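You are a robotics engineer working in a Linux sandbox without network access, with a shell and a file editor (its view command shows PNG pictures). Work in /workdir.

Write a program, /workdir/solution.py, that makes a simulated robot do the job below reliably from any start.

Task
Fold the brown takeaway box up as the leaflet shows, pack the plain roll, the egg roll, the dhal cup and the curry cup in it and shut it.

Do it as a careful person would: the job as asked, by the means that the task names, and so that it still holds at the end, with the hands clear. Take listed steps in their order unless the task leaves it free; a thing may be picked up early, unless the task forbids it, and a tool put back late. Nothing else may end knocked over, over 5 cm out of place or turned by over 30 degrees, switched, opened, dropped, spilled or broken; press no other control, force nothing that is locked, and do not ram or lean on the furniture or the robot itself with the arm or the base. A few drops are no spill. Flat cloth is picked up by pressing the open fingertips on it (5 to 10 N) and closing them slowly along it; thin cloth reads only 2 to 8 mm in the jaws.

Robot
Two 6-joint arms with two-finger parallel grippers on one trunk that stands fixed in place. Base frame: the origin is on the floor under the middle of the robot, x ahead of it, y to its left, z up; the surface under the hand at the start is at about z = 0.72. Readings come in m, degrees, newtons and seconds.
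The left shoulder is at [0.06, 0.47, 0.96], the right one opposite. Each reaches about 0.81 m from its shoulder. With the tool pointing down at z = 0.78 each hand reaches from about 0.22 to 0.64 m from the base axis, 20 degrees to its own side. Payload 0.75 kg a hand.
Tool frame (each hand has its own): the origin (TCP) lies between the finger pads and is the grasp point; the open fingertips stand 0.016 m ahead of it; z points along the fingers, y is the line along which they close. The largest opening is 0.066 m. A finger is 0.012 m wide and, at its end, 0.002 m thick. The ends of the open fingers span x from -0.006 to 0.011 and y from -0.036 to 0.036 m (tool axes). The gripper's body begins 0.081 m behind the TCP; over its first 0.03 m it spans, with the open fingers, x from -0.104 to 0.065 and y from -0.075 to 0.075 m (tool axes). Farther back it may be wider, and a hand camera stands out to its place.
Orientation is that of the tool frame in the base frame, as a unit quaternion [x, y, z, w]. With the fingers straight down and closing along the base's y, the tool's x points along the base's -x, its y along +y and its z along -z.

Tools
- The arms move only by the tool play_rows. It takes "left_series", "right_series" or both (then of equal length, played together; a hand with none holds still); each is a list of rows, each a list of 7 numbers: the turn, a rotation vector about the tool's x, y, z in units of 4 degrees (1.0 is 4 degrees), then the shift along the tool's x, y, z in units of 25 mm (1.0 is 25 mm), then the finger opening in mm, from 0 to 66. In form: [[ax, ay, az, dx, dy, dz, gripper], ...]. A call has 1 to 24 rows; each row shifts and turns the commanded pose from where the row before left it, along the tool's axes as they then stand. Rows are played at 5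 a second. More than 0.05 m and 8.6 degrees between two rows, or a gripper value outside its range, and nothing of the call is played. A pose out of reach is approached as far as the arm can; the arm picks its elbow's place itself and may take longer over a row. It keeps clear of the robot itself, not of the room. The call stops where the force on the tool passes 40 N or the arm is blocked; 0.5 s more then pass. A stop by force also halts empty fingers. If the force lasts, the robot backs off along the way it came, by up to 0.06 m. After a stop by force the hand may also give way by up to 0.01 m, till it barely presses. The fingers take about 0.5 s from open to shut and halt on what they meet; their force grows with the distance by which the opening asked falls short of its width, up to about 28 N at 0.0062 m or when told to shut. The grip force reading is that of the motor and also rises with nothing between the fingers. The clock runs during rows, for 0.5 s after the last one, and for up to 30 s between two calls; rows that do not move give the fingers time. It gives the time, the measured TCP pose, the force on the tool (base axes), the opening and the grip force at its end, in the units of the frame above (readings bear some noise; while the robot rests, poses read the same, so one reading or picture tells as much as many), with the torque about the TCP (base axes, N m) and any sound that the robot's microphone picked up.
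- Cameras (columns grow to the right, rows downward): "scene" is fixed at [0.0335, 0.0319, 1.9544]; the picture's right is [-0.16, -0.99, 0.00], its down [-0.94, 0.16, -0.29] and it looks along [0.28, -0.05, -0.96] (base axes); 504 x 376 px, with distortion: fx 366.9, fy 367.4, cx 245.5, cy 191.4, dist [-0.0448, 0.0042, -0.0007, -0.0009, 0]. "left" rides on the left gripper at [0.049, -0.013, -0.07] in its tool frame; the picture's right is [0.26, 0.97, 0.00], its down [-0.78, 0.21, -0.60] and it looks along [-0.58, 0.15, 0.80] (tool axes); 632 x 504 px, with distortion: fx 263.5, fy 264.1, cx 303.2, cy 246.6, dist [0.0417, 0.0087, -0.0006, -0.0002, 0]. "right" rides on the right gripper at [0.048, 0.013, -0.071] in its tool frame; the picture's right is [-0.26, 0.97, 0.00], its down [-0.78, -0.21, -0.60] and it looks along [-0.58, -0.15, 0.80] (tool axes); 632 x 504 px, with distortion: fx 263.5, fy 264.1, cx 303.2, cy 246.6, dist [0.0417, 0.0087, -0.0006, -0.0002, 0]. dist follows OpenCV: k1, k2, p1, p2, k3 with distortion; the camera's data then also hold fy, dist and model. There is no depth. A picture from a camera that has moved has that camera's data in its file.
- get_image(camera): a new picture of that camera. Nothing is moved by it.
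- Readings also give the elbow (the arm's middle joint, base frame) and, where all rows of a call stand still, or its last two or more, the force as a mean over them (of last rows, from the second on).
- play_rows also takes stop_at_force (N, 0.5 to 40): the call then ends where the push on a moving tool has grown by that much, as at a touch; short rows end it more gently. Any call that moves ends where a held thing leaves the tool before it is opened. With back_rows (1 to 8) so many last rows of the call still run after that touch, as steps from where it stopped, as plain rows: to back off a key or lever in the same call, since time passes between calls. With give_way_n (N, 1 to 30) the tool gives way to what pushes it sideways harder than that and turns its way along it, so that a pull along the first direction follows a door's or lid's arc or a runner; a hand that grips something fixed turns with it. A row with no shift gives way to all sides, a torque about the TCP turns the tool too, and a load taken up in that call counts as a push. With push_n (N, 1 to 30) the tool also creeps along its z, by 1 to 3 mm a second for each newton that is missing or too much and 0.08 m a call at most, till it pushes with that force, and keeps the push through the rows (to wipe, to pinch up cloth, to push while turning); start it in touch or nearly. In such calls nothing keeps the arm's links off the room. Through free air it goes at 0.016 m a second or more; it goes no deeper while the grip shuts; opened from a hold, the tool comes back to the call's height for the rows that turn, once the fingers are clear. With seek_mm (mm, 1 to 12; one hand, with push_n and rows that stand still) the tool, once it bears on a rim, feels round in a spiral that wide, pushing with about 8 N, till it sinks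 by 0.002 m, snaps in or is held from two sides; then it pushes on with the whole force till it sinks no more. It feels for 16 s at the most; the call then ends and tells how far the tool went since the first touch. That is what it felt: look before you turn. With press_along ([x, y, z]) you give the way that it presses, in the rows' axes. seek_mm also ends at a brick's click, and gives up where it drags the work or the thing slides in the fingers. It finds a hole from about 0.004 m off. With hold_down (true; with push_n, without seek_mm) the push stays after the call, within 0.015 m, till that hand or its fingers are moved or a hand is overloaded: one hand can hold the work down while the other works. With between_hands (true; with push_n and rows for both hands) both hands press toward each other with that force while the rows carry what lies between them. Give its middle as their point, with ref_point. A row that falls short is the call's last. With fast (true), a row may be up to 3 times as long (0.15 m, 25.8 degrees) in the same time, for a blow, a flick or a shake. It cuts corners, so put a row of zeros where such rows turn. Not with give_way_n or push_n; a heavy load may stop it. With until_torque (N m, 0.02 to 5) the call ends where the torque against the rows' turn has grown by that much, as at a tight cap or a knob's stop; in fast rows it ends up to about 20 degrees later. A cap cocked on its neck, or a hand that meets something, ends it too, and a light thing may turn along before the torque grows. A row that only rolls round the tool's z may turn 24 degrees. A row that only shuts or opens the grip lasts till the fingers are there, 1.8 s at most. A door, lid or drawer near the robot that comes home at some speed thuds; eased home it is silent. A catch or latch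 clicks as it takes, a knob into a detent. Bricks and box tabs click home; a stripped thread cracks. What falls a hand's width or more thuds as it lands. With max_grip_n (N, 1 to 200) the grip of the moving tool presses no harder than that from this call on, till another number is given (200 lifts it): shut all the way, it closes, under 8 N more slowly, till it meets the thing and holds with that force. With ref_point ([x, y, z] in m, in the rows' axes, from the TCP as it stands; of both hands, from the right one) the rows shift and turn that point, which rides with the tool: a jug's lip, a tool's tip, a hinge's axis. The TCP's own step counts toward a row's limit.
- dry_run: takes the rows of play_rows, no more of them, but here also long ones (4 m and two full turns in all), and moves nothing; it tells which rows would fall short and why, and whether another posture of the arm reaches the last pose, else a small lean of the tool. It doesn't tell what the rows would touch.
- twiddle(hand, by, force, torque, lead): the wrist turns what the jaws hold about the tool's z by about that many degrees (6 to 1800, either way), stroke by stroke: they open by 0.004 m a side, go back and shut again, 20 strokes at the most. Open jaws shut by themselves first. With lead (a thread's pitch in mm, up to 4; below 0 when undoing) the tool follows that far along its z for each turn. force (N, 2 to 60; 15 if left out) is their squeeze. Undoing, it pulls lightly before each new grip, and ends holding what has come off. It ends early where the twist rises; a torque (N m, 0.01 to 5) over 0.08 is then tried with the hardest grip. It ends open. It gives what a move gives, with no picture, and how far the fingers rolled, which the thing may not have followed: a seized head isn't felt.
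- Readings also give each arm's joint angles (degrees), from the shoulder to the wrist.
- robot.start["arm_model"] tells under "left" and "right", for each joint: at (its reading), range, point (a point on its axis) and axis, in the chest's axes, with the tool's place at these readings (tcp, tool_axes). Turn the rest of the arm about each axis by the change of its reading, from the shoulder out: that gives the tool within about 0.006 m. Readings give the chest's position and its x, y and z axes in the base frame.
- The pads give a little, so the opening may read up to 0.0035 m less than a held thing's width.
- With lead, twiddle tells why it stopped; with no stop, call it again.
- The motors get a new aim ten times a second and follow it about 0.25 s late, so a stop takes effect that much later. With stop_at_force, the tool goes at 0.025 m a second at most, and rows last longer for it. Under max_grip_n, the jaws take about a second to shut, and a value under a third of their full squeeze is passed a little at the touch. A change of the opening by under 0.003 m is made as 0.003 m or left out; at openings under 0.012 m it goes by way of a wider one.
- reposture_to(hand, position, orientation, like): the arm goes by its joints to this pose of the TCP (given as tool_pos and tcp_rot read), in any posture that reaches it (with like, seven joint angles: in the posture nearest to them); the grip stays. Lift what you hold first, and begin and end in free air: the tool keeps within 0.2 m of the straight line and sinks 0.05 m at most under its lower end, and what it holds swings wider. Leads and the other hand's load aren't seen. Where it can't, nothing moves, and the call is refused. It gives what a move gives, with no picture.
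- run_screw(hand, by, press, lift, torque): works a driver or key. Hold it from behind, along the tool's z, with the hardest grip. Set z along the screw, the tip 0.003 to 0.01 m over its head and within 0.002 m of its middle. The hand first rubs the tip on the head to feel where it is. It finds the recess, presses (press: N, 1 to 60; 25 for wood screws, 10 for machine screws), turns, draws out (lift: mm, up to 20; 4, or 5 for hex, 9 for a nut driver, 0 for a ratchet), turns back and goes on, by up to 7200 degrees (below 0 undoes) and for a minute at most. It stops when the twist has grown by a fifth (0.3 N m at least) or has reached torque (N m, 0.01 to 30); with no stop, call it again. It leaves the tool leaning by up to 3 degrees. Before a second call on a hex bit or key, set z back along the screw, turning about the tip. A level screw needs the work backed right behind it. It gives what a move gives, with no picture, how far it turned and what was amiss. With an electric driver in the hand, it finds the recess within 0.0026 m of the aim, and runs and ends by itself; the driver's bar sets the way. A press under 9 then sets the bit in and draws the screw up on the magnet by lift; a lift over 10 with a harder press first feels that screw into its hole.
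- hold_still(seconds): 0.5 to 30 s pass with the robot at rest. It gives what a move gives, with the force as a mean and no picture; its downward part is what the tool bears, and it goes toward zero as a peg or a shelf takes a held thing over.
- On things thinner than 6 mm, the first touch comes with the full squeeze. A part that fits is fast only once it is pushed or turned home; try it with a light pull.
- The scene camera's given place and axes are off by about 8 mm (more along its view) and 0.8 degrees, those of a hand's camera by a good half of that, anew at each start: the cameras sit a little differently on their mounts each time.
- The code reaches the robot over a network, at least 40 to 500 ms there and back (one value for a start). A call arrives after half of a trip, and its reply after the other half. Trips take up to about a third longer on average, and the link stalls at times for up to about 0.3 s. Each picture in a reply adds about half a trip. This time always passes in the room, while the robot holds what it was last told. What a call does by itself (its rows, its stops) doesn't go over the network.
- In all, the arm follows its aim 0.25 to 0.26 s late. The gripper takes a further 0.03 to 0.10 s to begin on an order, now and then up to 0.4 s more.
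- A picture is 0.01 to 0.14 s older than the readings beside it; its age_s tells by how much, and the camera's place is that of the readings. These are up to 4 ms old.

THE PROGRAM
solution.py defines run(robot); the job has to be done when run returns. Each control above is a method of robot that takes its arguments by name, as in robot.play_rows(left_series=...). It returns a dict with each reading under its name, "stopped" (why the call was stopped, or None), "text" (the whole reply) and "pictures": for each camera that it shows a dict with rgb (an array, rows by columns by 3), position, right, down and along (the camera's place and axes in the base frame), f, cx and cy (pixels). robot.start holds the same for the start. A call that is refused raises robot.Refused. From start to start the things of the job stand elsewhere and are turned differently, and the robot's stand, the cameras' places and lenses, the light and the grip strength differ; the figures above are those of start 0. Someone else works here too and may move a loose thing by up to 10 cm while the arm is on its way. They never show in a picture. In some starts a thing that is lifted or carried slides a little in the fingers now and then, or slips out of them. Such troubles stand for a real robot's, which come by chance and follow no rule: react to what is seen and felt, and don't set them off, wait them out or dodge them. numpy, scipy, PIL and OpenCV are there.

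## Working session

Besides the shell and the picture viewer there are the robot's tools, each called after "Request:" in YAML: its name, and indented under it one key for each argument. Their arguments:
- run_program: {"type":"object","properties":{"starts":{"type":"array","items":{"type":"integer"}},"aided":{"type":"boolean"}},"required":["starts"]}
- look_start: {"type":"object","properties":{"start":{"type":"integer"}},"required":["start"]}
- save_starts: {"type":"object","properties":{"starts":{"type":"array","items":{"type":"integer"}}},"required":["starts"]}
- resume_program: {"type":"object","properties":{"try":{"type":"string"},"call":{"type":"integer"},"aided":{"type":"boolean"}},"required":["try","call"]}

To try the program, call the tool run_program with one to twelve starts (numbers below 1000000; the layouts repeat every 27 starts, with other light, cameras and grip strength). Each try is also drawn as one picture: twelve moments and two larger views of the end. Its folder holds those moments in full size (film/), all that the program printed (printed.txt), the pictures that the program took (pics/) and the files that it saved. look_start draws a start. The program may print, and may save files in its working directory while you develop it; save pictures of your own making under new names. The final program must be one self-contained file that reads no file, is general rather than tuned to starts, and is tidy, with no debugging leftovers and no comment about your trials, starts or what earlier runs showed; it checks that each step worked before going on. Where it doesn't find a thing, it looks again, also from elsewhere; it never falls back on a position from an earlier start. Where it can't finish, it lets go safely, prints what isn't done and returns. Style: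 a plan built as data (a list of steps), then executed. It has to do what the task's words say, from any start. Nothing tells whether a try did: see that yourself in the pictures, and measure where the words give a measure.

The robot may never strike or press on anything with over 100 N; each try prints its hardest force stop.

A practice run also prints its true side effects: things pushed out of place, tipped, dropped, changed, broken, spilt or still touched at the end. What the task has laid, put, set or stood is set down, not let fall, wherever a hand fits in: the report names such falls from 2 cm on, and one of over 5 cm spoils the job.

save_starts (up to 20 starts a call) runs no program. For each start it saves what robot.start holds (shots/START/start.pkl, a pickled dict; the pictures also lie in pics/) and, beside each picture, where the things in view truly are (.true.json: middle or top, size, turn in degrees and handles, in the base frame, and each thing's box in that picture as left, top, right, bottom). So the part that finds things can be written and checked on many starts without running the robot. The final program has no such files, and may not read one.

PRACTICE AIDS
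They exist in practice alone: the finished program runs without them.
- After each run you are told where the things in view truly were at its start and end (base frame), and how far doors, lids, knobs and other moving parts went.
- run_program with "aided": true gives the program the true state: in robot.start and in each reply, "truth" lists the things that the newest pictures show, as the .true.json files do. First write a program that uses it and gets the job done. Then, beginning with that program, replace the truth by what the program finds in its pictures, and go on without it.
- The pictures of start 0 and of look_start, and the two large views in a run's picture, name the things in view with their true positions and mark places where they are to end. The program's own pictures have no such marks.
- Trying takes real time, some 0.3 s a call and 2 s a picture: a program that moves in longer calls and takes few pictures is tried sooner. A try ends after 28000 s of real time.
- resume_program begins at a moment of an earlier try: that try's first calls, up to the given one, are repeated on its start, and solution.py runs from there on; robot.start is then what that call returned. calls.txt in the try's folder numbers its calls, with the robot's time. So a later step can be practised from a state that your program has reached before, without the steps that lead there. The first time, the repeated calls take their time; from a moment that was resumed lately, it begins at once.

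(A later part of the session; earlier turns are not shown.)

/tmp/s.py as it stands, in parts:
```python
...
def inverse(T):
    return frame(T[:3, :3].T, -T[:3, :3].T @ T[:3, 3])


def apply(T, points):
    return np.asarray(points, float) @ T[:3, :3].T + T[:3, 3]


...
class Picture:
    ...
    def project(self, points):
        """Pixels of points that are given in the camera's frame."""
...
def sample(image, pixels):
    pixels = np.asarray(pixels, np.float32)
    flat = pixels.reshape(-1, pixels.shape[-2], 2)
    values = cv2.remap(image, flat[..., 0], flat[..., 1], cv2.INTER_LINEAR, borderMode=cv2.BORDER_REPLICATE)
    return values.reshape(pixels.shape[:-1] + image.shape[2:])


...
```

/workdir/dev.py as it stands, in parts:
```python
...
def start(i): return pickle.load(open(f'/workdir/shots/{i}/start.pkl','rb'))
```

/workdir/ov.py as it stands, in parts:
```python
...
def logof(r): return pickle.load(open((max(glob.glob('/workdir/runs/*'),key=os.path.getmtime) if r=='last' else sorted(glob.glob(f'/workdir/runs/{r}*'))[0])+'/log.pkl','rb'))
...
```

```bash
cd /workdir && cat src/h_lid.py devrig.py dbg.py mk.py res.py dev.py; cat t19.py; ls runs | tail -5
```

```text
def tilt_back(rig, degrees=84.0):
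    """Takes the box by its front wall and tips it backward, so that the table bends the back wall's crease."""
    def grasp(side, height=0.0):
        return rig.belief.box() @ tip_at(tool_axes(-UP, side * Y_AXIS), (0, -0.0782, 0.014 + height))

    def tipped(side, a):
        box, start = rig.belief.box(), grasp(side)
        lead = about(apply(start, TIP), -box[:3, 0], min(a, 4))
        return about(apply(box, (0, HALF_DEPTH, -CARD / 2)), -box[:3, 0], a) @ lead @ start

    side = rig.choose(HAND, (1, -1), lambda side: [grasp(side, 0.07)] + [tipped(side, a) for a in np.arange(0, degrees + 1, 7)])
    rig.travel(HAND, grasp(side, 0.07), 0.035, 0.09)
    LOOK(rig)
    rig.play(HAND, line(rig.aimed(HAND), grasp(side, 0.05), 0.01) + [grasp(side, height) for height in (0.035, 0.02, 0.01)], 0.035)
    rig.trim(HAND)
    rig.play(HAND, [grasp(side)] * 5, [0.035] + [0] * 4, max_grip_n=200); say(rig, HAND, 'grasped')
    for part in np.array_split(np.arange(0, degrees + 1, 4), 4):
        rig.play(HAND, [tipped(side, a) for a in part], 0); say(rig, HAND, part[-1])
    rig.wait(8); say(rig, HAND, 'held')
    back = np.arange(part[-1], -1, -4)
    rig.play(HAND, [tipped(side, a) for a in back] + [grasp(side)] * 3, [0] * len(back) + [0.03] * 3); say(rig, HAND, 'back')
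    rig.play(HAND, [grasp(side, height) for height in (0.01, 0.025, 0.045, 0.065, 0.085)], 0.03)
    LOOK(rig)


LID = 0.1528


def heading(degrees):
    return np.array([np.cos(np.radians(degrees)), np.sin(np.radians(degrees))])


def on_lid(wall, lid, along):
    """A point (out, up) of the lid's outer face that far from its crease, at these angles of the back wall and the lid."""
    return WALL * heading(wall) + along * heading(wall + lid) + CARD / 2 * heading(wall + lid - 90)


def on_flap(wall, lid, flap, along):
    return WALL * heading(wall) + LID * heading(wall + lid) + along * heading(wall + lid + flap) + CARD / 2 * heading(wall + lid + flap - 90)


def shut_lid(rig):
    """The left hand leads the lid over by its far corner and holds it by the hinge; the right braces the box and tucks the flap in."""
    def left(lean, point, which, opening, side=None):
        """The front (1) or the rear (-1) fingertip at a point."""
        side = side or chosen
        axes = turn(-Y_AXIS, lean) @ tool_axes(-UP, side * X_AXIS)
        return hinge(rig, "back wall") @ tip_at(axes, (point[0], 0, point[1]), finger(-side * which, opening)), opening

    def right(point, elevation, slant=None):
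        G = hinge(rig, "back wall")
        return tip_at(pointing(turn(UP, aslant if slant is None else slant) @ G[:3, 0], elevation), apply(G, (point[0], 0, point[1])))

    def fork(wall, lid, side=None):
        opening = np.interp(wall + lid, [72, 86], [OPEN, 0.04])
        return left(max(wall + lid - 150, -72), on_lid(wall, lid, LID - 0.02), -1, opening, side)

    def astride(lid, side=None):
        front, rear = on_lid(90, lid, 0.048), np.array([CARD / 2 + 0.001, WALL - 0.014])
        return left(-np.degrees(np.arctan2(*np.abs(front - rear)[::-1])), front, 1, np.linalg.norm(front - rear), side)

    def plane(force):
        return np.asarray(force, float) @ hinge(rig, "back wall")[:3, [0, 2]].T

    def lead(stations, force=(0, 0)):
        return rig.course(HAND, [T for T, _ in stations], [g for _, g in stations], plane(force))

    def go(*args):
        rig.drive({HAND: lead(*args)})

    def bearing(lid, along):
        return 0.3 / along * heading(lid + 180)

    start, flap = flap_angle(rig, "back wall"), flap_angle(rig, "lid flap")
    raising = [(wall, 0) for wall in np.linspace(start, 90, 12)] + [(90, lid) for lid in np.linspace(4, 44, 11)]
    brace = np.array([-2 * HALF_DEPTH - 0.008, 0.035])
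    aslant = rig.choose("right", (0, -15, 15, -30, 30), lambda slant: [right(brace + (-0.03, 0.08), 45, slant), right(brace, 45, slant), right(on_flap(90, 75, 105, 0.026), 30, slant)])
    chosen = rig.choose(HAND, (1, -1), lambda side: [fork(*p, side)[0] for p in raising] + [astride(lid, side)[0] for lid in range(44, 95, 10)])
    print(chosen, aslant)
    rig.travel(HAND, fork(start, 0)[0] @ frame(p=-UP * 0.08), OPEN, 0.2)
    LOOK(rig)
    rig.travel("right", right(brace - (0.03, 0), 45), 0, 0.1)
    peek(rig, "right")
    rig.go("right", right(brace, 45), step=0.01); say(rig, "right", 'brace')
    rig.go(HAND, fork(start - 2, 0)[0] @ frame(p=-UP * 0.03), step=0.015)
    rig.go(HAND, fork(start - 2, 0)[0], step=0.015); say(rig, HAND, 'ready')
    for part in np.array_split(np.array(raising), 2):
        go([fork(*p) for p in part]); say(rig, HAND, part[-1])
    far, near = on_lid(90, 44, LID - 0.02), on_lid(90, 44, 0.048)
    go([left(lean, far, -1, 0.04) for lean in np.linspace(-20, -54, 6)] + [left(-54, far, -1, opening) for opening in (0.03, 0.02, 0.01, 0, 0)], bearing(44, 0.13)); say(rig, HAND, 'shut')
    alongs = np.linspace(0.125, 0.048, 9)
    go([left(lean, on_lid(90, 44, along), 1, 0) for lean, along in zip(np.linspace(-50, -25, 9), alongs)],
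       [bearing(44, along) + 0.08 / along * heading(-46) for along in alongs]); say(rig, HAND, 'slid')
    go([left(-25, near, 1, opening) for opening in np.linspace(0.01, OPEN, 6)] + [left(lean, near, 1, OPEN) for lean in np.linspace(-30, -54, 5)], bearing(44, 0.048)); say(rig, HAND, 'opened')
    go([astride(lid) for lid in np.linspace(44, 61, 6)], np.linspace(bearing(44, 0.048), (-1, -7.5), 6)); say(rig, HAND, 'astride')
    rig.go("right", right(brace + (-0.05, 0.03), 40)); say(rig, HAND, 'unbraced')
    rig.go("right", right(on_flap(90, 61, flap, 0.027) + (-0.08, 0.01), 45))
    peek(rig, "right")
    now = flap_angle(rig, "back wall"), flap_angle(rig, "lid"), flap_angle(rig, "lid flap")
    touch = on_flap(*now, 0.03) + 0.003 * heading(sum(now) - 90)
    rig.go("right", right(touch + (-0.03, 0.02), 32))
    rig.go("right", right(touch + (0.003, 0.008), 32), step=0.012)
    rig.trim("right"); say(rig, "right", 'ready')
    sag = dict(rig.sag)

    def tuck(*ends, count=5):
        lids, flaps, pushes = np.linspace(ends[0], ends[-1], count).T
        points = [on_flap(90, lid, angle, 0.03) + 0.0026 * heading(lid + angle) for lid, angle in zip(lids, flaps)]
        push = np.outer(pushes, heading(-10))
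        rig.drive({"right": rig.course("right", [right(point, 32) for point in points], 0, plane(push)),
                   HAND: lead([astride(lid) for lid in lids], (-1, -7) - push * (0.9, 0))})
        say(rig, "right", ends[-1]); say(rig, HAND)

    def insist(station):
        for _ in range(3):
            if max(abs(rig.miss(hand) @ rig.belief.box()[:3, 1]) for hand in HANDS) < 0.002:
                break
            for hand in HANDS:
                rig.trim(hand)
            tuck(station, count=2)

    tuck((now[1], now[2], 0), (63, 82, 4))
    tuck((64, 87, 4.5), (68, 104, 5.5))
    insist((68, 104, 5.5))
    tuck((69.5, 104, 5.5), (77, 105, 5.5), count=6)
    rig.sag = sag
    last = on_flap(90, 77, 105, 0.03) + (-0.0026, 0)
    rig.drive({"right": rig.course("right", [right(last + (-off, off / 2), 32) for off in (0.002, 0.005, 0.009, 0.015, 0.03)], 0, plane(np.outer([5, 3, 1, 0, 0], heading(-10)))),
               HAND: lead([astride(lid) for lid in (78, 79, 80, 80, 80)], np.c_[[-5, -3, -1, 0, 0], [-8] * 5])}); say(rig, HAND, 'off')
    go([astride(lid) for lid in np.linspace(82, 93, 6)], (0, -11)); say(rig, HAND, 'down')
    rig.wait(5)
    rig.go(HAND, rig.aimed(HAND) @ frame(p=-UP * 0.02), step=0.005); say(rig, HAND, 'up')
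    rig.go(HAND, rig.aimed(HAND) @ frame(p=-UP * 0.08)); say(rig, HAND, 'up')
    rig.wait(25); say(rig, HAND, 'later')
    peek(rig, "right")


import pickle, builtins, copy, traceback
def print(*a, **k):
    with open('out.txt', 'a') as f: builtins.print(*a, file=f, **k)
np.set_printoptions(precision=4, suppress=True, linewidth=200)
def true_box(truth):
    b = [t for t in truth if t['name'] == 'brown takeaway box'][0]
    return on_table(*b['centre'][:2], b['yaw'], 0.7215)
def short(n): return ''.join(w[0] for w in n.split()).upper() if n != 'lid' else 'lid'
class Spy:
    """Logs every call; keeps the newest truth of each thing."""
    def __init__(s, robot):
        s.r = robot; s.start = robot.start; s.log = []; s.truth = {}; s.fresh = set(); s.rig = None; s.tag = ''; s.shown = {}; s.take(robot.start)
    def take(s, r):
        s.fresh = set()
        for t in r.get('truth') or []: s.truth[t['name']] = t; s.fresh.add(t['name'])
    def __getattr__(s, name):
        def call(**kw):
            if s.log and s.rig is not None and s.log[-1]['kind'] != 'old': s.log[-1]['state'] = s.state()
            r = getattr(s.r, name)(**kw); s.take(r)
            e = dict(kind=name, kw=kw, r={k: v for k, v in r.items() if k != 'pictures'}, tag=s.tag)
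            if name == 'get_image':
                c = kw['camera']; e.update(kind='pic', cam=c, pic=r['pictures'][c], q=None if c == 'scene' else s.rig.joints(c), before=copy.deepcopy(s.rig.belief))
            else:
                extra = [l for l in r['text'].split('\n') if not l.startswith(('left_', 'right_', 'chest', 't:', 'stop', 'left joints', 'right joints'))]
                if extra or r['stopped']: print(f'   >> #{len(s.log) + 1}', r['stopped'], extra)
            s.log.append(e); return r
        return call
    def state(s):
        d = {k: v for k, v in vars(s.rig).items() if k not in ('robot', 'belief')}
        d['reading'] = {k: v for k, v in d['reading'].items() if k not in ('pictures', 'truth', 'arm_model')}
        return pickle.dumps((d, vars(s.rig.belief), s.truth))
    def save(s):
        if s.log and s.log[-1]['kind'] != 'old': s.log[-1]['state'] = s.state()
        for e in s.log:
            if 'before' in e and not isinstance(e['before'], dict): e['before'] = vars(e['before'])
        pickle.dump(s.log, open('log.pkl', 'wb'))
    def ang(s, n): return s.truth.get('brown takeaway box ' + n, {}).get('now', np.nan)
    def box(s): return true_box(list(s.truth.values()))
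    def tstate(s):
        out = ' '.join(f"{short(k[19:])}={t['now']:.0f}{'' if k in s.fresh else '?'}" for k, t in sorted(s.truth.items()) if 'now' in t and k.startswith('brown') and abs(t['now']) >= 0.5 and abs(t['now'] - s.shown.get(k, 0)) > 1.5)
        s.shown.update({k: t['now'] for k, t in s.truth.items() if 'now' in t and abs(t['now'] - s.shown.get(k, 0)) > 1.5})
        t = s.truth.get('brown takeaway box')
        return out + (f" box={t['centre'][0]*1000:.0f},{t['centre'][1]*1000:.0f},{t['yaw']:.0f}" + (f",t{t['tilt']}" if t['tilt'] else '') if t else '')
def begin(robot, cls=None):
    global SPY
    SPY = spy = Spy(robot)
    if 'RESUME' in globals():
        d, b, truth = pickle.loads(RESUME); spy.truth = {**truth, **spy.truth}
        rig = (cls or Rig).__new__(cls or Rig); vars(rig).update(d); rig.robot = spy; vars(rig).setdefault('sag', {h: np.radians([0, 0.4, -0.3, 0, 0, 0]) for h in HANDS}); rig.belief = Belief(); vars(rig.belief).update(b)
        spy.log = [dict(kind='old')] * RESUME_AT
    else:
        rig = (cls or Rig)(spy); rig.find_mounts()
    spy.rig = rig
    return rig
def say(rig, h, tag='', G=None):
    Bi = inverse(rig.belief.box() if G is None else G); M = Bi @ rig.tool(h); A = Bi @ rig.aimed(h)
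    print(f'#{len(SPY.log)}', tag, h[0], 'aim', (apply(A, TIP) * 1000).round(0), 'err', ((apply(M, TIP) - apply(A, TIP)) * 1000).round(1), np.degrees(turn_vector(M[:3, :3] @ A[:3, :3].T)).round(1), 'F', (Bi[:3, :3] @ rig.reading[h + '_force']).round(0), 'w', round(1000 * rig.width(h), 1), rig.reading[h + '_gripper_force'], SPY.tstate())
def see(rig, cam, tag=''):
    SPY.tag = tag; m = rig.look(cam); w = rig.belief
    print(f'#{len(SPY.log)} look', cam, tag, 'm %.2f' % m, w.x[BOX][:2].round(4), np.degrees(w.x[BOX][5]).round(1), ' '.join(f'{short(k)}={v:.0f}({SPY.ang(k):.0f})' for k, v in w.angles().items() if abs(v - SPY.ang(k)) > 2), '| TRUE', SPY.tstate())
def run(robot):
    rig = begin(robot)
    try: test(rig)
    except Exception: print(traceback.format_exc())
    SPY.save()
def cheat(rig, doubt=1.5):
    """Sets the fold angles from the truth."""
    for n in CREASES:
        if 'brown takeaway box ' + n in SPY.fresh: rig.belief.expect(n, SPY.ang(n), doubt)
def peek(rig, cam, tag='', shift=0.004):
    cheat(rig); t = SPY.truth['brown takeaway box']; w = rig.belief
    if np.hypot(*(w.x[BOX][:2] - t['centre'][:2])) > 0.006 or abs(np.degrees(w.x[BOX][5]) - t['yaw']) > 2.5: w.place_box(SPY.box(), 0.003, 1.0)
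    else: w.unsettle(shift, 1.5)
    see(rig, cam, tag)
def DBG(hand,name,t):
    rig=hand.rig; h='left'; w=rig.belief; G=hand.G; s=hand.side
    M=inverse(G)@rig.tool(h); g=rig.width(h)
    a=SPY.ang(name) if name not in('wall top','front wall') else (SPY.ang('front wall'),SPY.ang('wall top'),SPY.ang('inner wall'))
    print(f'#{len(SPY.log)}',t,'ang',a,'w',round(g*1000,1),rig.reading['left_gripper_force'],'A',(1000*apply(M,finger(-s,g))).round(1),'B',(1000*apply(M,finger(s,g))).round(1),'Fxz',(G[:3,:3].T@rig.reading['left_force']).round(0)[::2])
def LOOK(rig): peek(rig,'left')
def flap(rig,name,goal=89):
    h='left'; hand=Straddle(rig,name); print(name,'side',hand.side,'pitch',hand.pitch)
    rig.travel(h,hand.pose(0,-0.008,0.06,OPEN),OPEN,0.09); LOOK(rig)
    target=None
    for k in range(7):
        a=flap_angle(rig,name); hand.locate()
        if a>goal-3: break
        if a<2: stroke(hand,13)
        elif a<36: stroke(hand,55 if a<15 else 45)
        elif a<52: draw(hand,min(118,goal/KEPT+LOST+2),4)
        else:
            target=goal/KEPT+LOST-3 if target is None else target+(goal-a)/KEPT
            draw(hand,target,6)
        LOOK(rig)
def ear(rig,name):
    for k in range(5):
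        a=rig.belief.angles()[name]
        if a>66: break
        draw_ear(rig,name,min(132,a+88),6 if a>35 else 2)
def CH(hand,t):
    rig=hand.rig; M=inverse(hand.G)@rig.tool('left'); g=rig.width('left'); b=SPY.truth['brown takeaway box']
    print(f'#{len(SPY.log)}',t,'FTI',[round(SPY.ang(n)) for n in('front wall','wall top','inner wall')],'w',round(g*1000,1),rig.reading['left_gripper_force'],'A',(1000*apply(M,finger(1,g))).round(0)[::2],'B',(1000*apply(M,finger(-1,g))).round(0)[::2],'F',(hand.G[:3,:3].T@rig.reading['left_force']).round(0)[::2],SPY.tstate())
def CR(hand,t):
    rig=hand.rig; M=inverse(hand.G)@rig.tool('right'); A=inverse(hand.G)@rig.aimed('right')
    print(f'#{len(SPY.log)}',t,'FTI',[round(SPY.ang(n)) for n in('front wall','wall top','inner wall')],'R',(1000*apply(M,TIP)).round(0),'aim',(1000*apply(A,TIP)).round(0),'F',(hand.G[:3,:3].T@rig.reading['right_force']).round(0)[::2],SPY.tstate())
import glob,sys
def source(extra=()):
    return ''.join(open(f).read() for f in sorted(glob.glob('/workdir/src/[a-y]_*.py'))+list(extra))
if __name__=='__main__':
    open('/workdir/solution.py','w').write(source(sys.argv[1:]))
"""res.py runprefix n -> writes r_state.py holding the logged state"""
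import sys,glob,pickle
d=sorted(glob.glob(f'/workdir/runs/{sys.argv[1]}*'))[0]; n=int(sys.argv[2])
log=pickle.load(open(d+'/log.pkl','rb'))
open('/workdir/r_state.py','w').write('RESUME=%r\nRESUME_AT=%d\n'%(log[n-1]['state'],n)); print(d)
import json, cv2, numpy as np, pickle
from scipy.spatial.transform import Rotation as Rot
np.set_printoptions(precision=4, suppress=True, linewidth=170)
def loadpic(path):
    d=json.load(open(path.replace('.png','.json')))
    d={k:(np.array(v,float) if isinstance(v,list) else v) for k,v in d.items()}
    d['rgb']=cv2.imread(path)[:,:,::-1].copy()
    return d
def camT(p):
    T=np.eye(4); R=np.c_[p['right'],p['down'],p['along']]
    u,_,vt=np.linalg.svd(R); T[:3,:3]=u@vt; T[:3,3]=p['position']; return T
def Kof(p): return np.array([[p['f'],0,p['cx']],[0,p['fy'],p['cy']],[0,0,1.]])
def proj(p,P,T=None):
    T=camT(p) if T is None else T
    Q=(np.asarray(P,float)-T[:3,3])@T[:3,:3]
    x,y=Q[...,0]/Q[...,2],Q[...,1]/Q[...,2]; k1,k2,p1,p2,k3=p['dist']; r2=x*x+y*y
    s=1+k1*r2+k2*r2*r2
    return np.stack([p['f']*(x*s+2*p1*x*y+p2*(r2+2*x*x))+p['cx'],p['fy']*(y*s+p1*(r2+2*y*y)+2*p2*x*y)+p['cy']],-1)
def truth(i):
    th={}
    for c in ['scene','left','right']:
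        for t in json.load(open(f'/workdir/shots/{i}/pics/000_{c}.true.json'))['things']: th[t['name']]=t
    return th
def boxT(i):
    b=truth(i)['brown takeaway box']; T=np.eye(4); T[:3,:3]=Rot.from_euler('z',b['yaw'],degrees=True).as_matrix(); T[:3,3]=[*b['centre'][:2],0.72]; return T
import mk; exec(mk.source())
def pic_of(path): return Picture(loadpic(path))
def start(i): return pickle.load(open(f'/workdir/shots/{i}/start.pkl','rb'))
def test(rig):
    def at(y,z): return rig.belief.box() @ tip_at(tool_axes(-UP, Y_AXIS), (0,y,z))
    def st(t): say(rig,HAND,t); print({short(k[19:]):v['now'] for k,v in SPY.truth.items() if 'now' in v and k in SPY.fresh})
    T=rig.aimed(HAND); sh=frame(p=rig.belief.box()[:3,1]*0.014)
    rig.play(HAND,[raised(T,0.003),sh@raised(T,0.003),sh@raised(T,0.003)],0.02); st('shift')
    for f in (8,16,24,30):
        rig.play(HAND,[sh@T]*4,0.02,-f*UP); st(f)
    rig.wait(10); st('held')
    for h in (0.003,0.008,0.02):
        rig.play(HAND,[sh@raised(T,h)]*2,0.02); st(h)
063_start17
064_start17
065_start17
066_start17
067_start17
```

```bash
cd /workdir && cat pics.py ov.py fake.py last.sh; cat /tmp/ls.py; python3 /tmp/ls.py
```

```text
"""pics.py run_dir cols scale n1 n2 ... : montage of logged pictures (rotated upright), optional crop via CROP env"""
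import sys,os,glob,pickle,cv2,numpy as np
d=sys.argv[1]
if d=='last': d=max(glob.glob('/workdir/runs/*'),key=os.path.getmtime)
elif not os.path.exists(d): d=sorted(glob.glob(f'/workdir/runs/{d}*'))[0]
log=pickle.load(open(d+'/log.pkl','rb')); cols=int(sys.argv[2]); sc=float(sys.argv[3])
ns=[int(a) for a in sys.argv[4:]] or [k+1 for k,e in enumerate(log) if e['kind']=='pic']
ims=[]
for n in ns:
    e=log[n-1]; im=e['pic']['rgb'][:,:,::-1]
    if 'CROP' in os.environ: x0,y0,x1,y1=map(int,os.environ['CROP'].split(',')); im=im[y0:y1,x0:x1]
    if e['cam']!='scene': im=cv2.rotate(im,cv2.ROTATE_180)
    im=cv2.resize(np.ascontiguousarray(im),None,fx=sc,fy=sc,interpolation=cv2.INTER_CUBIC if sc>1 else cv2.INTER_AREA)
    cv2.putText(im,f"{n} {e['cam'][0]} {e['tag']}",(3,14),0,0.5,(0,255,255),1); ims.append(im)
h=max(i.shape[0] for i in ims); w=max(i.shape[1] for i in ims); M=np.zeros((-(-len(ims)//cols)*h,cols*w,3),np.uint8)
for k,i in enumerate(ims): M[k//cols*h:k//cols*h+i.shape[0],k%cols*w:k%cols*w+i.shape[1]]=i
cv2.imwrite('/workdir/v/a.png',M)
"""ov.py run n [fit] : overlay of the model on a logged picture -> v/a.png"""
import sys,glob,os
from dev import *
def logof(r): return pickle.load(open((max(glob.glob('/workdir/runs/*'),key=os.path.getmtime) if r=='last' else sorted(glob.glob(f'/workdir/runs/{r}*'))[0])+'/log.pkl','rb'))
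def belief_of(e):
    w=Belief(); vars(w).update(pickle.loads(pickle.dumps(e['before']))); return w
def overlay(w,cam,p,q,sc=2,width=None):
    im=cv2.resize(p.rgb[:,:,::-1].astype(np.uint8),None,fx=sc,fy=sc,interpolation=cv2.INTER_CUBIC)
    V=inverse(w.eye(cam,p,q))@w.box(); fr=panel_frames(w.angles())
    for n,o in OUTLINES.items():
        for a,b in zip(o,np.roll(o,-1,0)):
            P=apply(V@fr[n],np.linspace(a,b,12)+UP*CARD/2); P=P[P[:,2]>0.02]
            if len(P)>1: cv2.polylines(im,[np.round((p.project(P)+.5)*sc*8).astype(np.int32)],False,(0,255,0),1,cv2.LINE_AA,3)
    if width is not None:
        for u in p.project(apply(inverse(w.mounts[cam]),finger_edges(width)[0])): cv2.circle(im,tuple(np.round((u+.5)*sc).astype(int)),2,(0,0,255),-1)
    return im
if __name__=='__main__':
    log=logof(sys.argv[1]); e=log[int(sys.argv[2])-1]; w=belief_of(e); p=Picture(e['pic']); cam=e['cam']
    if len(sys.argv)>3: w.unsettle(0.003,1); print(w.see_box(cam,p,e['q']),w.x[BOX])
    sc=float(os.environ.get('SC',2)); g=e['r'].get(cam+'_width')
    im=overlay(w,cam,p,e['q'],sc,g)
    if g: print([ (1000*apply(inverse(w.box())@w.tool(cam,e['q']),finger(s,g))).round(1) for s in (-1,1)])
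    if 'CROP' in os.environ: x0,y0,x1,y1=(int(int(v)*sc) for v in os.environ['CROP'].split(',')); im=im[y0:y1,x0:x1]
    cv2.imwrite('v/a.png',im if cam=='scene' else cv2.rotate(im,cv2.ROTATE_180))
"""Runs solution.py (resumed state) on an ideal kinematic stand-in, to catch code and reach errors."""
import sys,os,pickle,numpy as np
src=open('/workdir/solution.py').read(); os.chdir('/tmp')
if os.path.exists('out.txt'): os.remove('out.txt')
g={}; exec(compile(src,'solution.py','exec'),g)
d,b,truth=pickle.loads(g['RESUME'])
class R:
    def __init__(s):
        s.start=dict(d['reading']); s.r=dict(d['reading']); s.cmd=dict(d['sent']); s.q={h:g['joints_of'](s.r,h) for h in g['HANDS']}
        s.r.update(stopped=None,text='',truth=list(truth.values()))
    def play_rows(s,**kw):
        for h in g['HANDS']:
            for row in kw.get(h+'_series',[]):
                row=np.array(row); assert np.linalg.norm(row[:3])*4<8.6 and np.linalg.norm(row[3:6])*25<50
                s.cmd[h]=s.cmd[h]@g['nudge'](np.r_[row[3:6]*.025,np.radians(row[:3]*4)])
                q=g['solve_joints'](h,s.cmd[h],s.q[h]); assert q is not None,'reach'; s.q[h]=q; s.r[h+'_width']=row[6]/1000
            s.r[h+'_joint angles']=list(np.insert(np.degrees(s.q[h]*([-1,1,1,-1,1,-1] if h=='left' else 1)),2,0))
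        return dict(s.r)
    def hold_still(s,**kw): return dict(s.r)
g['Rig'].look=lambda s,c:1.0
g['Rig'].picture=lambda s,c:None
g['run'](R())
t=open('out.txt').read()
print(t if len(sys.argv)>1 else t[t.index('Traceback'):] if 'Traceback' in t else 'fake ok')
#!/bin/bash
d=$(ls -dt /workdir/runs/* | head -1); echo $d; tr -s ' ' < $d/out.txt | sed 's/\[ /[/g' | tail -n ${1:-200}; tail -5 $d/printed.txt
import sys; sys.path.insert(0,'/workdir')
from dev import *
for i in range(27):
    t=truth(i); b=t['brown takeaway box']
    f=lambda n:'(%.2f %.2f%s)'%(*t[n]['centre'][:2],' %4d'%t[n]['yaw'] if 'roll' in n else '') if n in t else '?'
    print(i,'%.2f %.2f %3d'%(*b['centre'][:2],b['yaw']),*[f(n) for n in('plain roll','egg roll','dhal cup','curry cup')])
0 0.37 0.31   9 (0.62 0.07    6) (0.47 -0.03  -77) (0.46 0.05) (0.32 0.03)
1 0.39 0.24  34 (0.45 -0.04  -96) (0.57 -0.15  -89) (0.32 -0.04) (0.28 -0.13)
2 0.42 0.29 -15 (0.53 0.01  -86) (0.53 -0.09  -77) (0.39 -0.04) (0.30 -0.01)
3 0.39 0.30 -34 (0.52 0.05  -90) (0.51 -0.03  -85) (0.40 0.06) (0.32 0.05)
4 0.43 0.21  36 (0.58 -0.02  -11) (0.47 -0.14  -94) (0.40 -0.04) (0.34 -0.12)
5 0.53 0.33  -7 (0.38 0.04  172) (0.60 0.06 -106) (0.47 0.05) (0.51 -0.03)
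6 0.48 0.20  -4 (0.58 -0.04  -97) (0.53 -0.15  -81) (0.33 -0.11) (0.47 -0.06)
7 0.41 0.20  17 (0.56 -0.07  -88) (0.51 -0.14  101) (0.39 -0.07) (0.30 -0.10)
8 0.44 0.22  13 (0.48 -0.01  -80) (0.51 -0.09  -79) (0.30 -0.09) (0.29 -0.01)
9 0.44 0.22   4 (0.57 -0.08  -52) (0.44 -0.05 -177) (0.30 0.04) (0.29 -0.09)
10 0.48 0.18  -1 (0.59 -0.11 -108) (0.43 -0.12 -167) (0.34 -0.02) (0.35 -0.12)
11 0.50 0.26  13 (0.56 -0.01  -93) (0.42 0.02  -95) (0.30 -0.09) (0.39 -0.08)
12 0.38 0.17 -10 (0.42 -0.06   85) (0.57 -0.11   73) (0.34 -0.15) (0.45 -0.13)
13 0.49 0.26  -5 (0.57 0.01  -95) (0.62 -0.10  -90) (0.41 0.04) (0.46 -0.06)
14 0.38 0.25 -22 (0.51 0.01  -91) (0.43 -0.07   97) (0.32 -0.06) (0.63 -0.08)
15 0.38 0.24  11 (0.54 0.01 -106) (0.45 -0.10  -84) (0.33 -0.03) (0.43 -0.03)
16 0.47 0.19  18 (0.53 -0.05 -111) (0.58 -0.14  -90) (0.36 -0.05) (0.35 -0.15)
17 0.42 0.21  -3 (0.49 -0.04  -88) (0.55 -0.15  -91) (0.33 -0.10) (0.42 -0.11)
18 0.47 0.27  16 (0.50 0.01  -98) (0.55 -0.07  -79) (0.32 -0.09) (0.35 0.04)
19 0.44 0.34  10 (0.42 0.05  -93) (0.60 0.06  -90) (0.30 -0.01) (0.29 0.09)
20 0.40 0.23  22 (0.48 0.01  -90) (0.53 -0.08  -97) (0.42 -0.10) (0.32 -0.02)
21 0.40 0.28  -1 (0.56 0.04   78) (0.57 -0.03  -89) (0.28 0.04) (0.39 -0.03)
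22 0.41 0.18   3 (0.54 -0.07  -95) (0.55 -0.13  -87) (0.38 -0.05) (0.44 -0.14)
23 0.49 0.26  -9 (0.58 0.01   86) (0.59 -0.08  -81) (0.34 -0.07) (0.46 -0.06)
24 0.44 0.31 -18 (0.58 0.12  -89) (0.54 0.03 -108) (0.33 0.01) (0.40 0.03)
25 0.46 0.15  15 (0.56 -0.05  -90) (0.48 -0.16  -92) (0.36 -0.06) (0.35 -0.15)
26 0.44 0.21  -5 (0.56 -0.06  -84) (0.57 -0.14  -74) (0.29 -0.09) (0.39 -0.09)
```

```bash
cd /workdir && python3 pics.py 029 4 0.62 26 33 40 42 49 56 63 70 && cp v/a.png v/b.png && python3 pics.py 042 4 0.62 135 137 143 144 146 152 153 156 162 163 166 172
```

```text
(no output)
```

View /workdir/v/b.png

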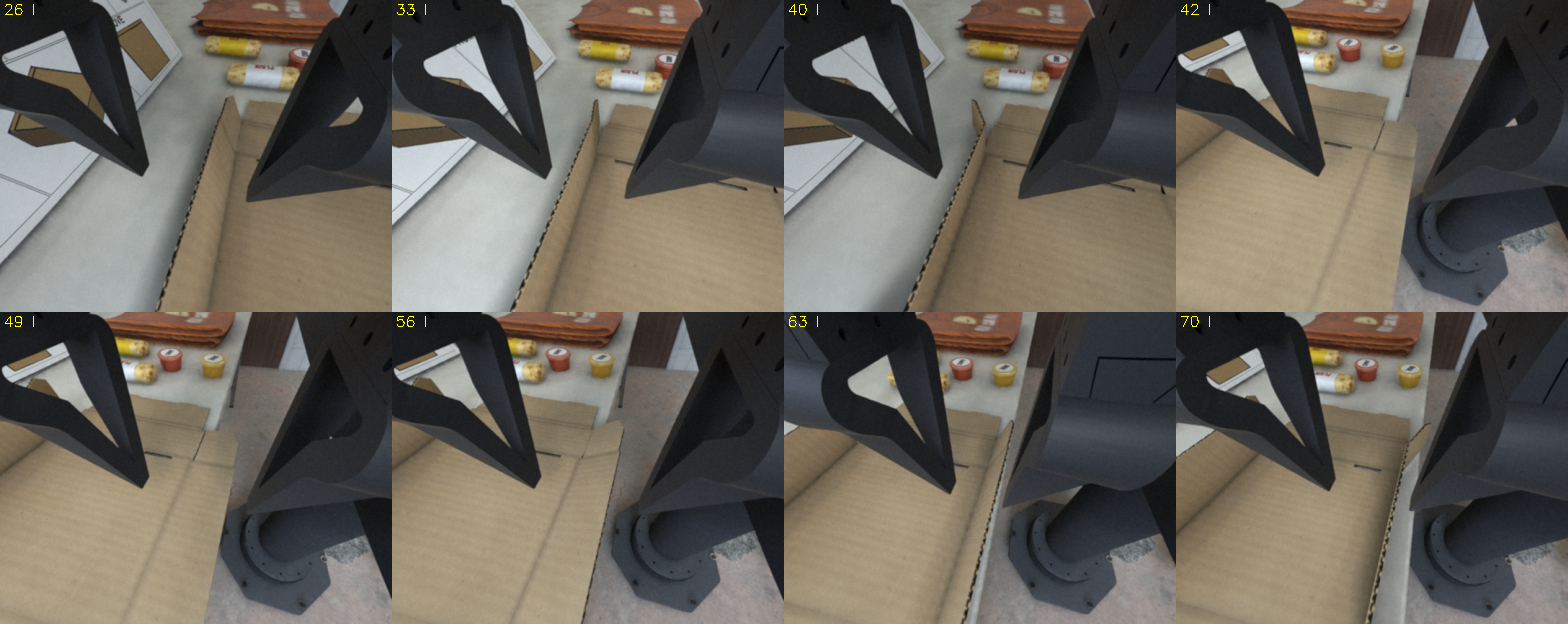

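View /workdir/v/a.png

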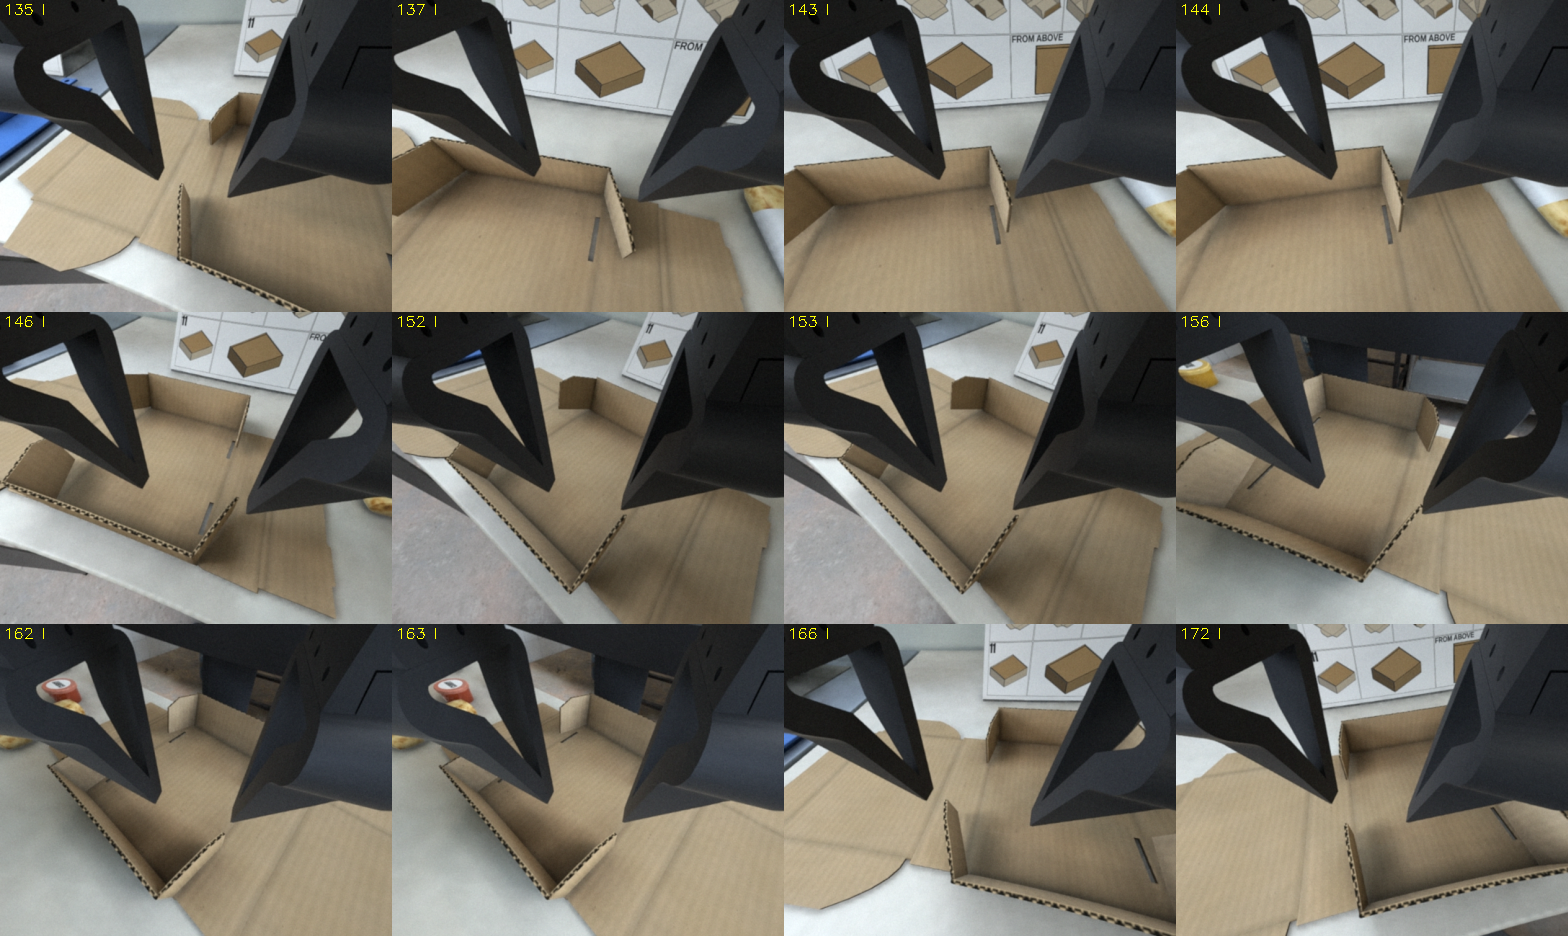

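```bash
cd /workdir && cat > /tmp/bh.py <<'E'
import sys; sys.path.insert(0,'/workdir')
from ov import *
ims=[]
for r,n in (('029',40),('029',63),('042',135),('042',143),('042',152),('056',300)):
    e=logof(r)[n-1]; p=Picture(e['pic'])
    g=np.log(cv2.GaussianBlur(p.rgb,(0,0),0.7).mean(2)+10)
    bh=cv2.morphologyEx(g,cv2.MORPH_BLACKHAT,cv2.getStructuringElement(cv2.MORPH_ELLIPSE,(11,11)))
    a=cv2.cvtColor(np.clip(bh*400,0,255).astype(np.uint8),cv2.COLOR_GRAY2BGR)
    w=np.clip(p.warmth*700+60,0,255).astype(np.uint8)
    ims.append(np.vstack([cv2.rotate(x,cv2.ROTATE_180) for x in (a,cv2.cvtColor(w,cv2.COLOR_GRAY2BGR))]))
cv2.imwrite('v/a.png',cv2.resize(np.hstack(ims),None,fx=.5,fy=.5,interpolation=cv2.INTER_AREA))
E
python3 /tmp/bh.py; cat trk0.py | head -60
```

```text
def fit_flat(pic, C, doubt=(0.012, 3.0), angles={}, show=None, skip=()):
    """C: camera frame in box frame (guess) -> refined"""
    F = panel_frames(angles); Fs = np.array([F[n] for n in PANELS])[EDGE_PANEL]
    P0 = np.einsum('nij,nj->ni', Fs[:, :3, :3], EDGE_POINT) + Fs[:, :3, 3]
    D = np.einsum('nij,nj->ni', Fs[:, :3, :3], EDGE_WAY); O = np.einsum('nij,nj->ni', Fs[:, :3, :3], EDGE_OUT); N = Fs[:, :3, 2]
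    dark = cv2.dilate((cv2.blur(pic.grey, (7, 7)) < 70).astype(np.uint8), np.ones((7, 7), np.uint8)).astype(np.float32)
    sig = np.r_[[doubt[0]] * 3, [np.radians(doubt[1])] * 3]; six = np.zeros(6)
    use = ~np.isin(EDGE_PANEL, [list(PANELS).index(n) for n in skip])
    for reach in (40, 30, 20, 10, 5, 3, 3):
        Cc = C @ nudge(six); eye = Cc[:3, 3]; Ci = inverse(Cc)
        view = P0 - eye; m = unit(np.cross(D, view)); m *= np.sign((m * O).sum(1))[:, None]
        P = P0 + N * (np.sign((N * m).sum(1)) * CARD / 2)[:, None]
        Q = apply(Ci, P); u = pic.project(Q)
        n = unit(pic.project(apply(Ci, P + D * 1e-4)) - u + 1e-12)[:, ::-1] * (1, -1)
        n *= np.sign(((pic.project(apply(Ci, P + m * 1e-4)) - u) * n).sum(1))[:, None]
        dist = np.linalg.norm(view, axis=1)
        ok = use & (Q[:, 2] > 0.03) & pic.inside(u, 4) & (first_hit(F, eye, P + m * (dist * 0.006)[:, None] - eye)[1] < 0)
        if reach > 6: ok &= EDGE_PANEL != 0
        steps = np.arange(-reach, reach + .1, 0.5); uv = u[:, None] + n[:, None] * steps[:, None]
        w = sample(cv2.GaussianBlur(pic.warmth, (0, 0), 1.5) if reach > 6 else pic.warmth, uv); dk = sample(dark, uv)
        sc = -np.gradient(w, axis=1) * (dk < 0.01) * pic.inside(uv) * np.exp(-0.5 * (steps / reach) ** 2)
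        o, hgt = peak(sc, steps); ok &= (hgt > 0.004) & (dk[:, len(steps) // 2] < 0.01)
        found = u + n * o[:, None]
        def res(six): return ((pic.project(apply(inverse(C @ nudge(six)), P[ok])) - found[ok]) * n[ok]).sum(1)
        for _ in range(4):
            r = res(six); J = np.stack([(res(six + e * 1e-6) - r) / 1e-6 for e in np.eye(6)], 1)
            s = max(0.6, reach / 5); wt = 1 / (1 + (r / s) ** 2) / s ** 2 / 4
            H = J.T @ (J * wt[:, None]) + np.diag(sig ** -2.)
            six = six - np.linalg.solve(H, J.T @ (wt * r) + six / sig ** 2)
    if show:
        im = cv2.resize(pic.rgb[:, :, ::-1].astype(np.uint8), None, fx=2, fy=2, interpolation=cv2.INTER_CUBIC)
        for a, e in zip(u[ok], r): cv2.circle(im, tuple(np.round(a * 2 + .5).astype(int)), 2, (0, 200, 0) if abs(e) < 1 else (0, 0, 255), -1)
        cv2.imwrite(show, im)
    return C @ nudge(six), dict(n=int(ok.sum()), good=int((abs(r) < 1).sum()), med=float(np.median(abs(r))) if len(r) else 9, sd=np.sqrt(np.diag(np.linalg.inv(H))), r=r, idx=np.where(ok)[0], H=H)
```

View /workdir/v/a.png

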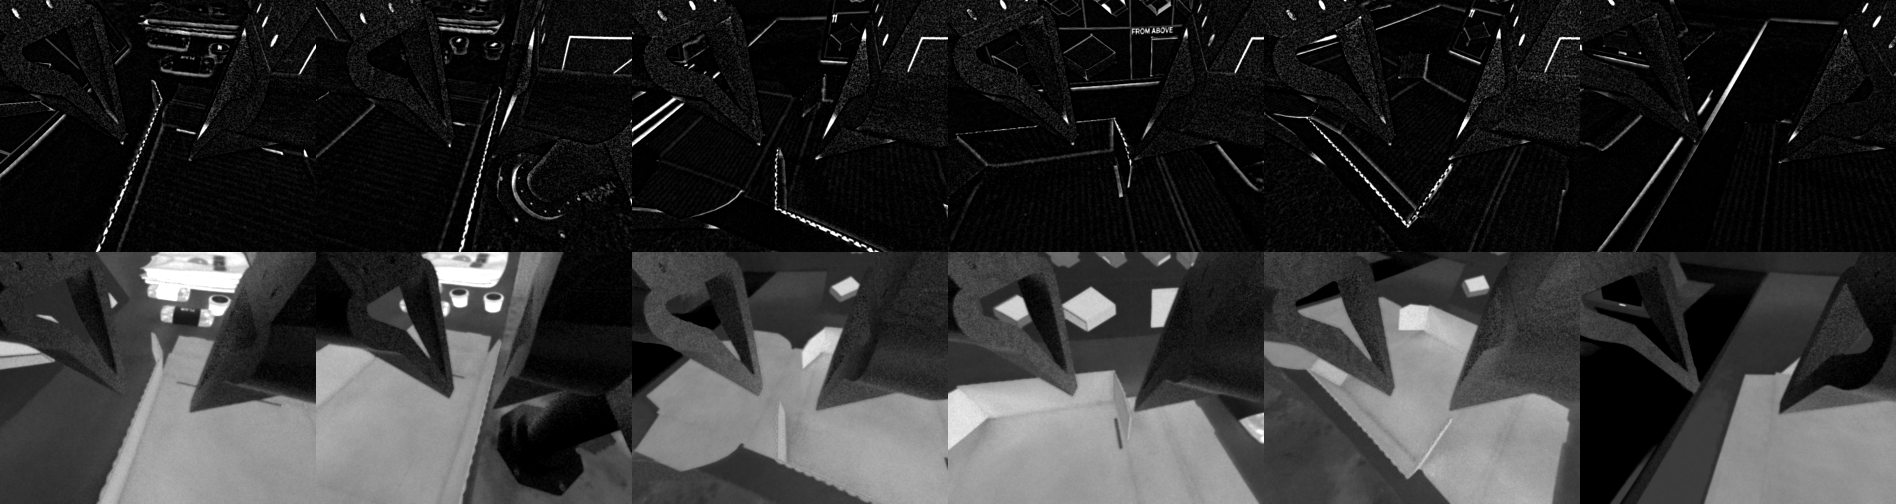

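```bash
cd /workdir && grep -l "place_box" t*.py; tail -n 30 t6.py | cut -c1-220; head -12 runs/029*/out.txt | cut -c1-200; cat > /tmp/sc.py <<'E'
import sys; sys.path.insert(0,'/workdir')
from dev import *
def topview(p,pose,x0,x1,y0,y1,z,res):
    X,Y=np.meshgrid(np.arange(x1,x0,-res),np.arange(y1,y0,-res),indexing='ij')
    return sample(p.rgb,p.project(apply(inverse(pose),np.stack([X,Y,X*0+z],-1))))
ims=[]
for i in map(int,sys.argv[1:]):
    p=Picture(start(i)['pictures']['scene']); im=topview(p,p.pose,0.15,0.85,-0.35,0.75,0.72,0.0025)[:,:,::-1].astype(np.uint8).copy()
    cv2.putText(im,str(i),(3,14),0,0.5,(0,255,255),1); ims.append(im)
cv2.imwrite('v/a.png',np.vstack([np.hstack(ims[k:k+4]) for k in range(0,len(ims),4)]))
E
python3 /tmp/sc.py 0 1 3 4 5 9 10 12 13 19 24 25
```

```text
t10.py
t11.py
t5.py
t6.py
t7.py
def run(robot):
    b=Bot(robot); h='left'; w=b.w
    w.place_box(true_box(b.truth),0.001,0.4)
    b.look(h)
    B=w.box()
    R=tool_axes(-UP,X_AXIS)   # +y finger toward +x of the box
    b.go(h,B@tip_at(R,[0.1,0,0.10]),quiet=True); b.look(h)
    b.go(h,B@tip_at(R,[0.122,0,0.03]),quiet=True); b.look(h)
    def rep(t):
        Bt=true_box(b.truth); M=inverse(Bt)@b.T(h); g=b.last['left_width']
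        print('   t',t,'RS',ang(b,'right side'),'w',g,b.last['left_gripper_force'],'A',(1000*apply(M,TIP+[0,-g/2,0]))[::2].round(1),'B',(1000*apply(M,TIP+[0,g/2,0]))[::2].round(1),'F',(Bt[:3,:3].T@b.last['left_force']).r
    for P,sq in ((30,14),(30,14),(32,19)):
        B=w.box()
        def A_at(t,x,z,g): return B@tip_at(turn(Y_AXIS,-t)@R,[x,0,z],TIP+[0,-g/2000,0])
        x=0.090; kw=dict(force=-P*UP,at=TIP+[0,-0.026,0],quiet=True); t0=-2
        b.go(h,A_at(t0,x,0.015,66),66,step=0.01,quiet=True)
        b.go(h,A_at(t0,x,0.002,66),step=0.004,quiet=True)
        b.play(h,[A_at(t0,x,0.001,66)]*3,66,**kw); rep('press')
        b.play(h,[A_at(t0-.5,0.0965,0.001,52)]*6,0,max_grip_n=sq,**kw); rep('closed')
        for t in (0,4,8,12,17,22,28,35,42,49,56):
            b.play(h,[A_at(t,0.0965,0.001,52)],0,**kw); rep(t)
            if b.last['left_width']<0.04: break
        else: break
        b.go(h,B@tip_at(R,[0.122,0,0.04]),b.last['left_width']*1000,quiet=True); b.play(h,[b.A(h)]*2,66,quiet=True); w.unsettle(); b.look(h)
    b.save()
right side side 1
#26 look left  m 0.97 [0.4158 0.2032] -2.1 RS=65 | TRUE RS=64 box=[0.416, 0.207, 0.722],-1.0,t0
#28 press ang 64.3 w 66.0 0.1 A [-40.4   1.8] Fxz [-4. 29.]
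#29 149.5483870967742 ang 142.4 w 20.0 8.5 A [-40.3   2.5] Fxz [ 3. 26.]
#30 held ang 144.2 w 18.9 1.1 A [-40.4   1.7] Fxz [ 5. 27.]
#31 back ang 83.9 w 50.1 0.1 A [-34.8   1.5] Fxz [-5. 11.]
#33 look left  m 0.77 [0.4126 0.2036] -2.2 RS=85 RFE=-11 RBE=-10 | TRUE RS=84 RFE=-10 RBE=-10 box=[0.413, 0.208, 0.722],-1.0,t0
#35 press ang 83.9 w 56.6 1.1 A [-47.7   1.6] Fxz [-5. 30.]
#36 156.73769804971394 ang 148.4 w 20.7 9.5 A [-48.9   2.7] Fxz [ 6. 25.]
#37 held ang 155.1 w 17.0 0.0 A [-46.4   1.7] Fxz [ 5. 25.]
#38 back ang 91.2 w 52.0 0.0 A [-41.   2.] Fxz [-4. 10.]
#40 look left  m 0.77 [0.4083 0.206 ] -2.4 RS=90 RFE=-31 RBE=-31 | TRUE RS=91 RFE=-31 RBE=-31 box=[0.41, 0.209, 0.722],-2.0,t0
```

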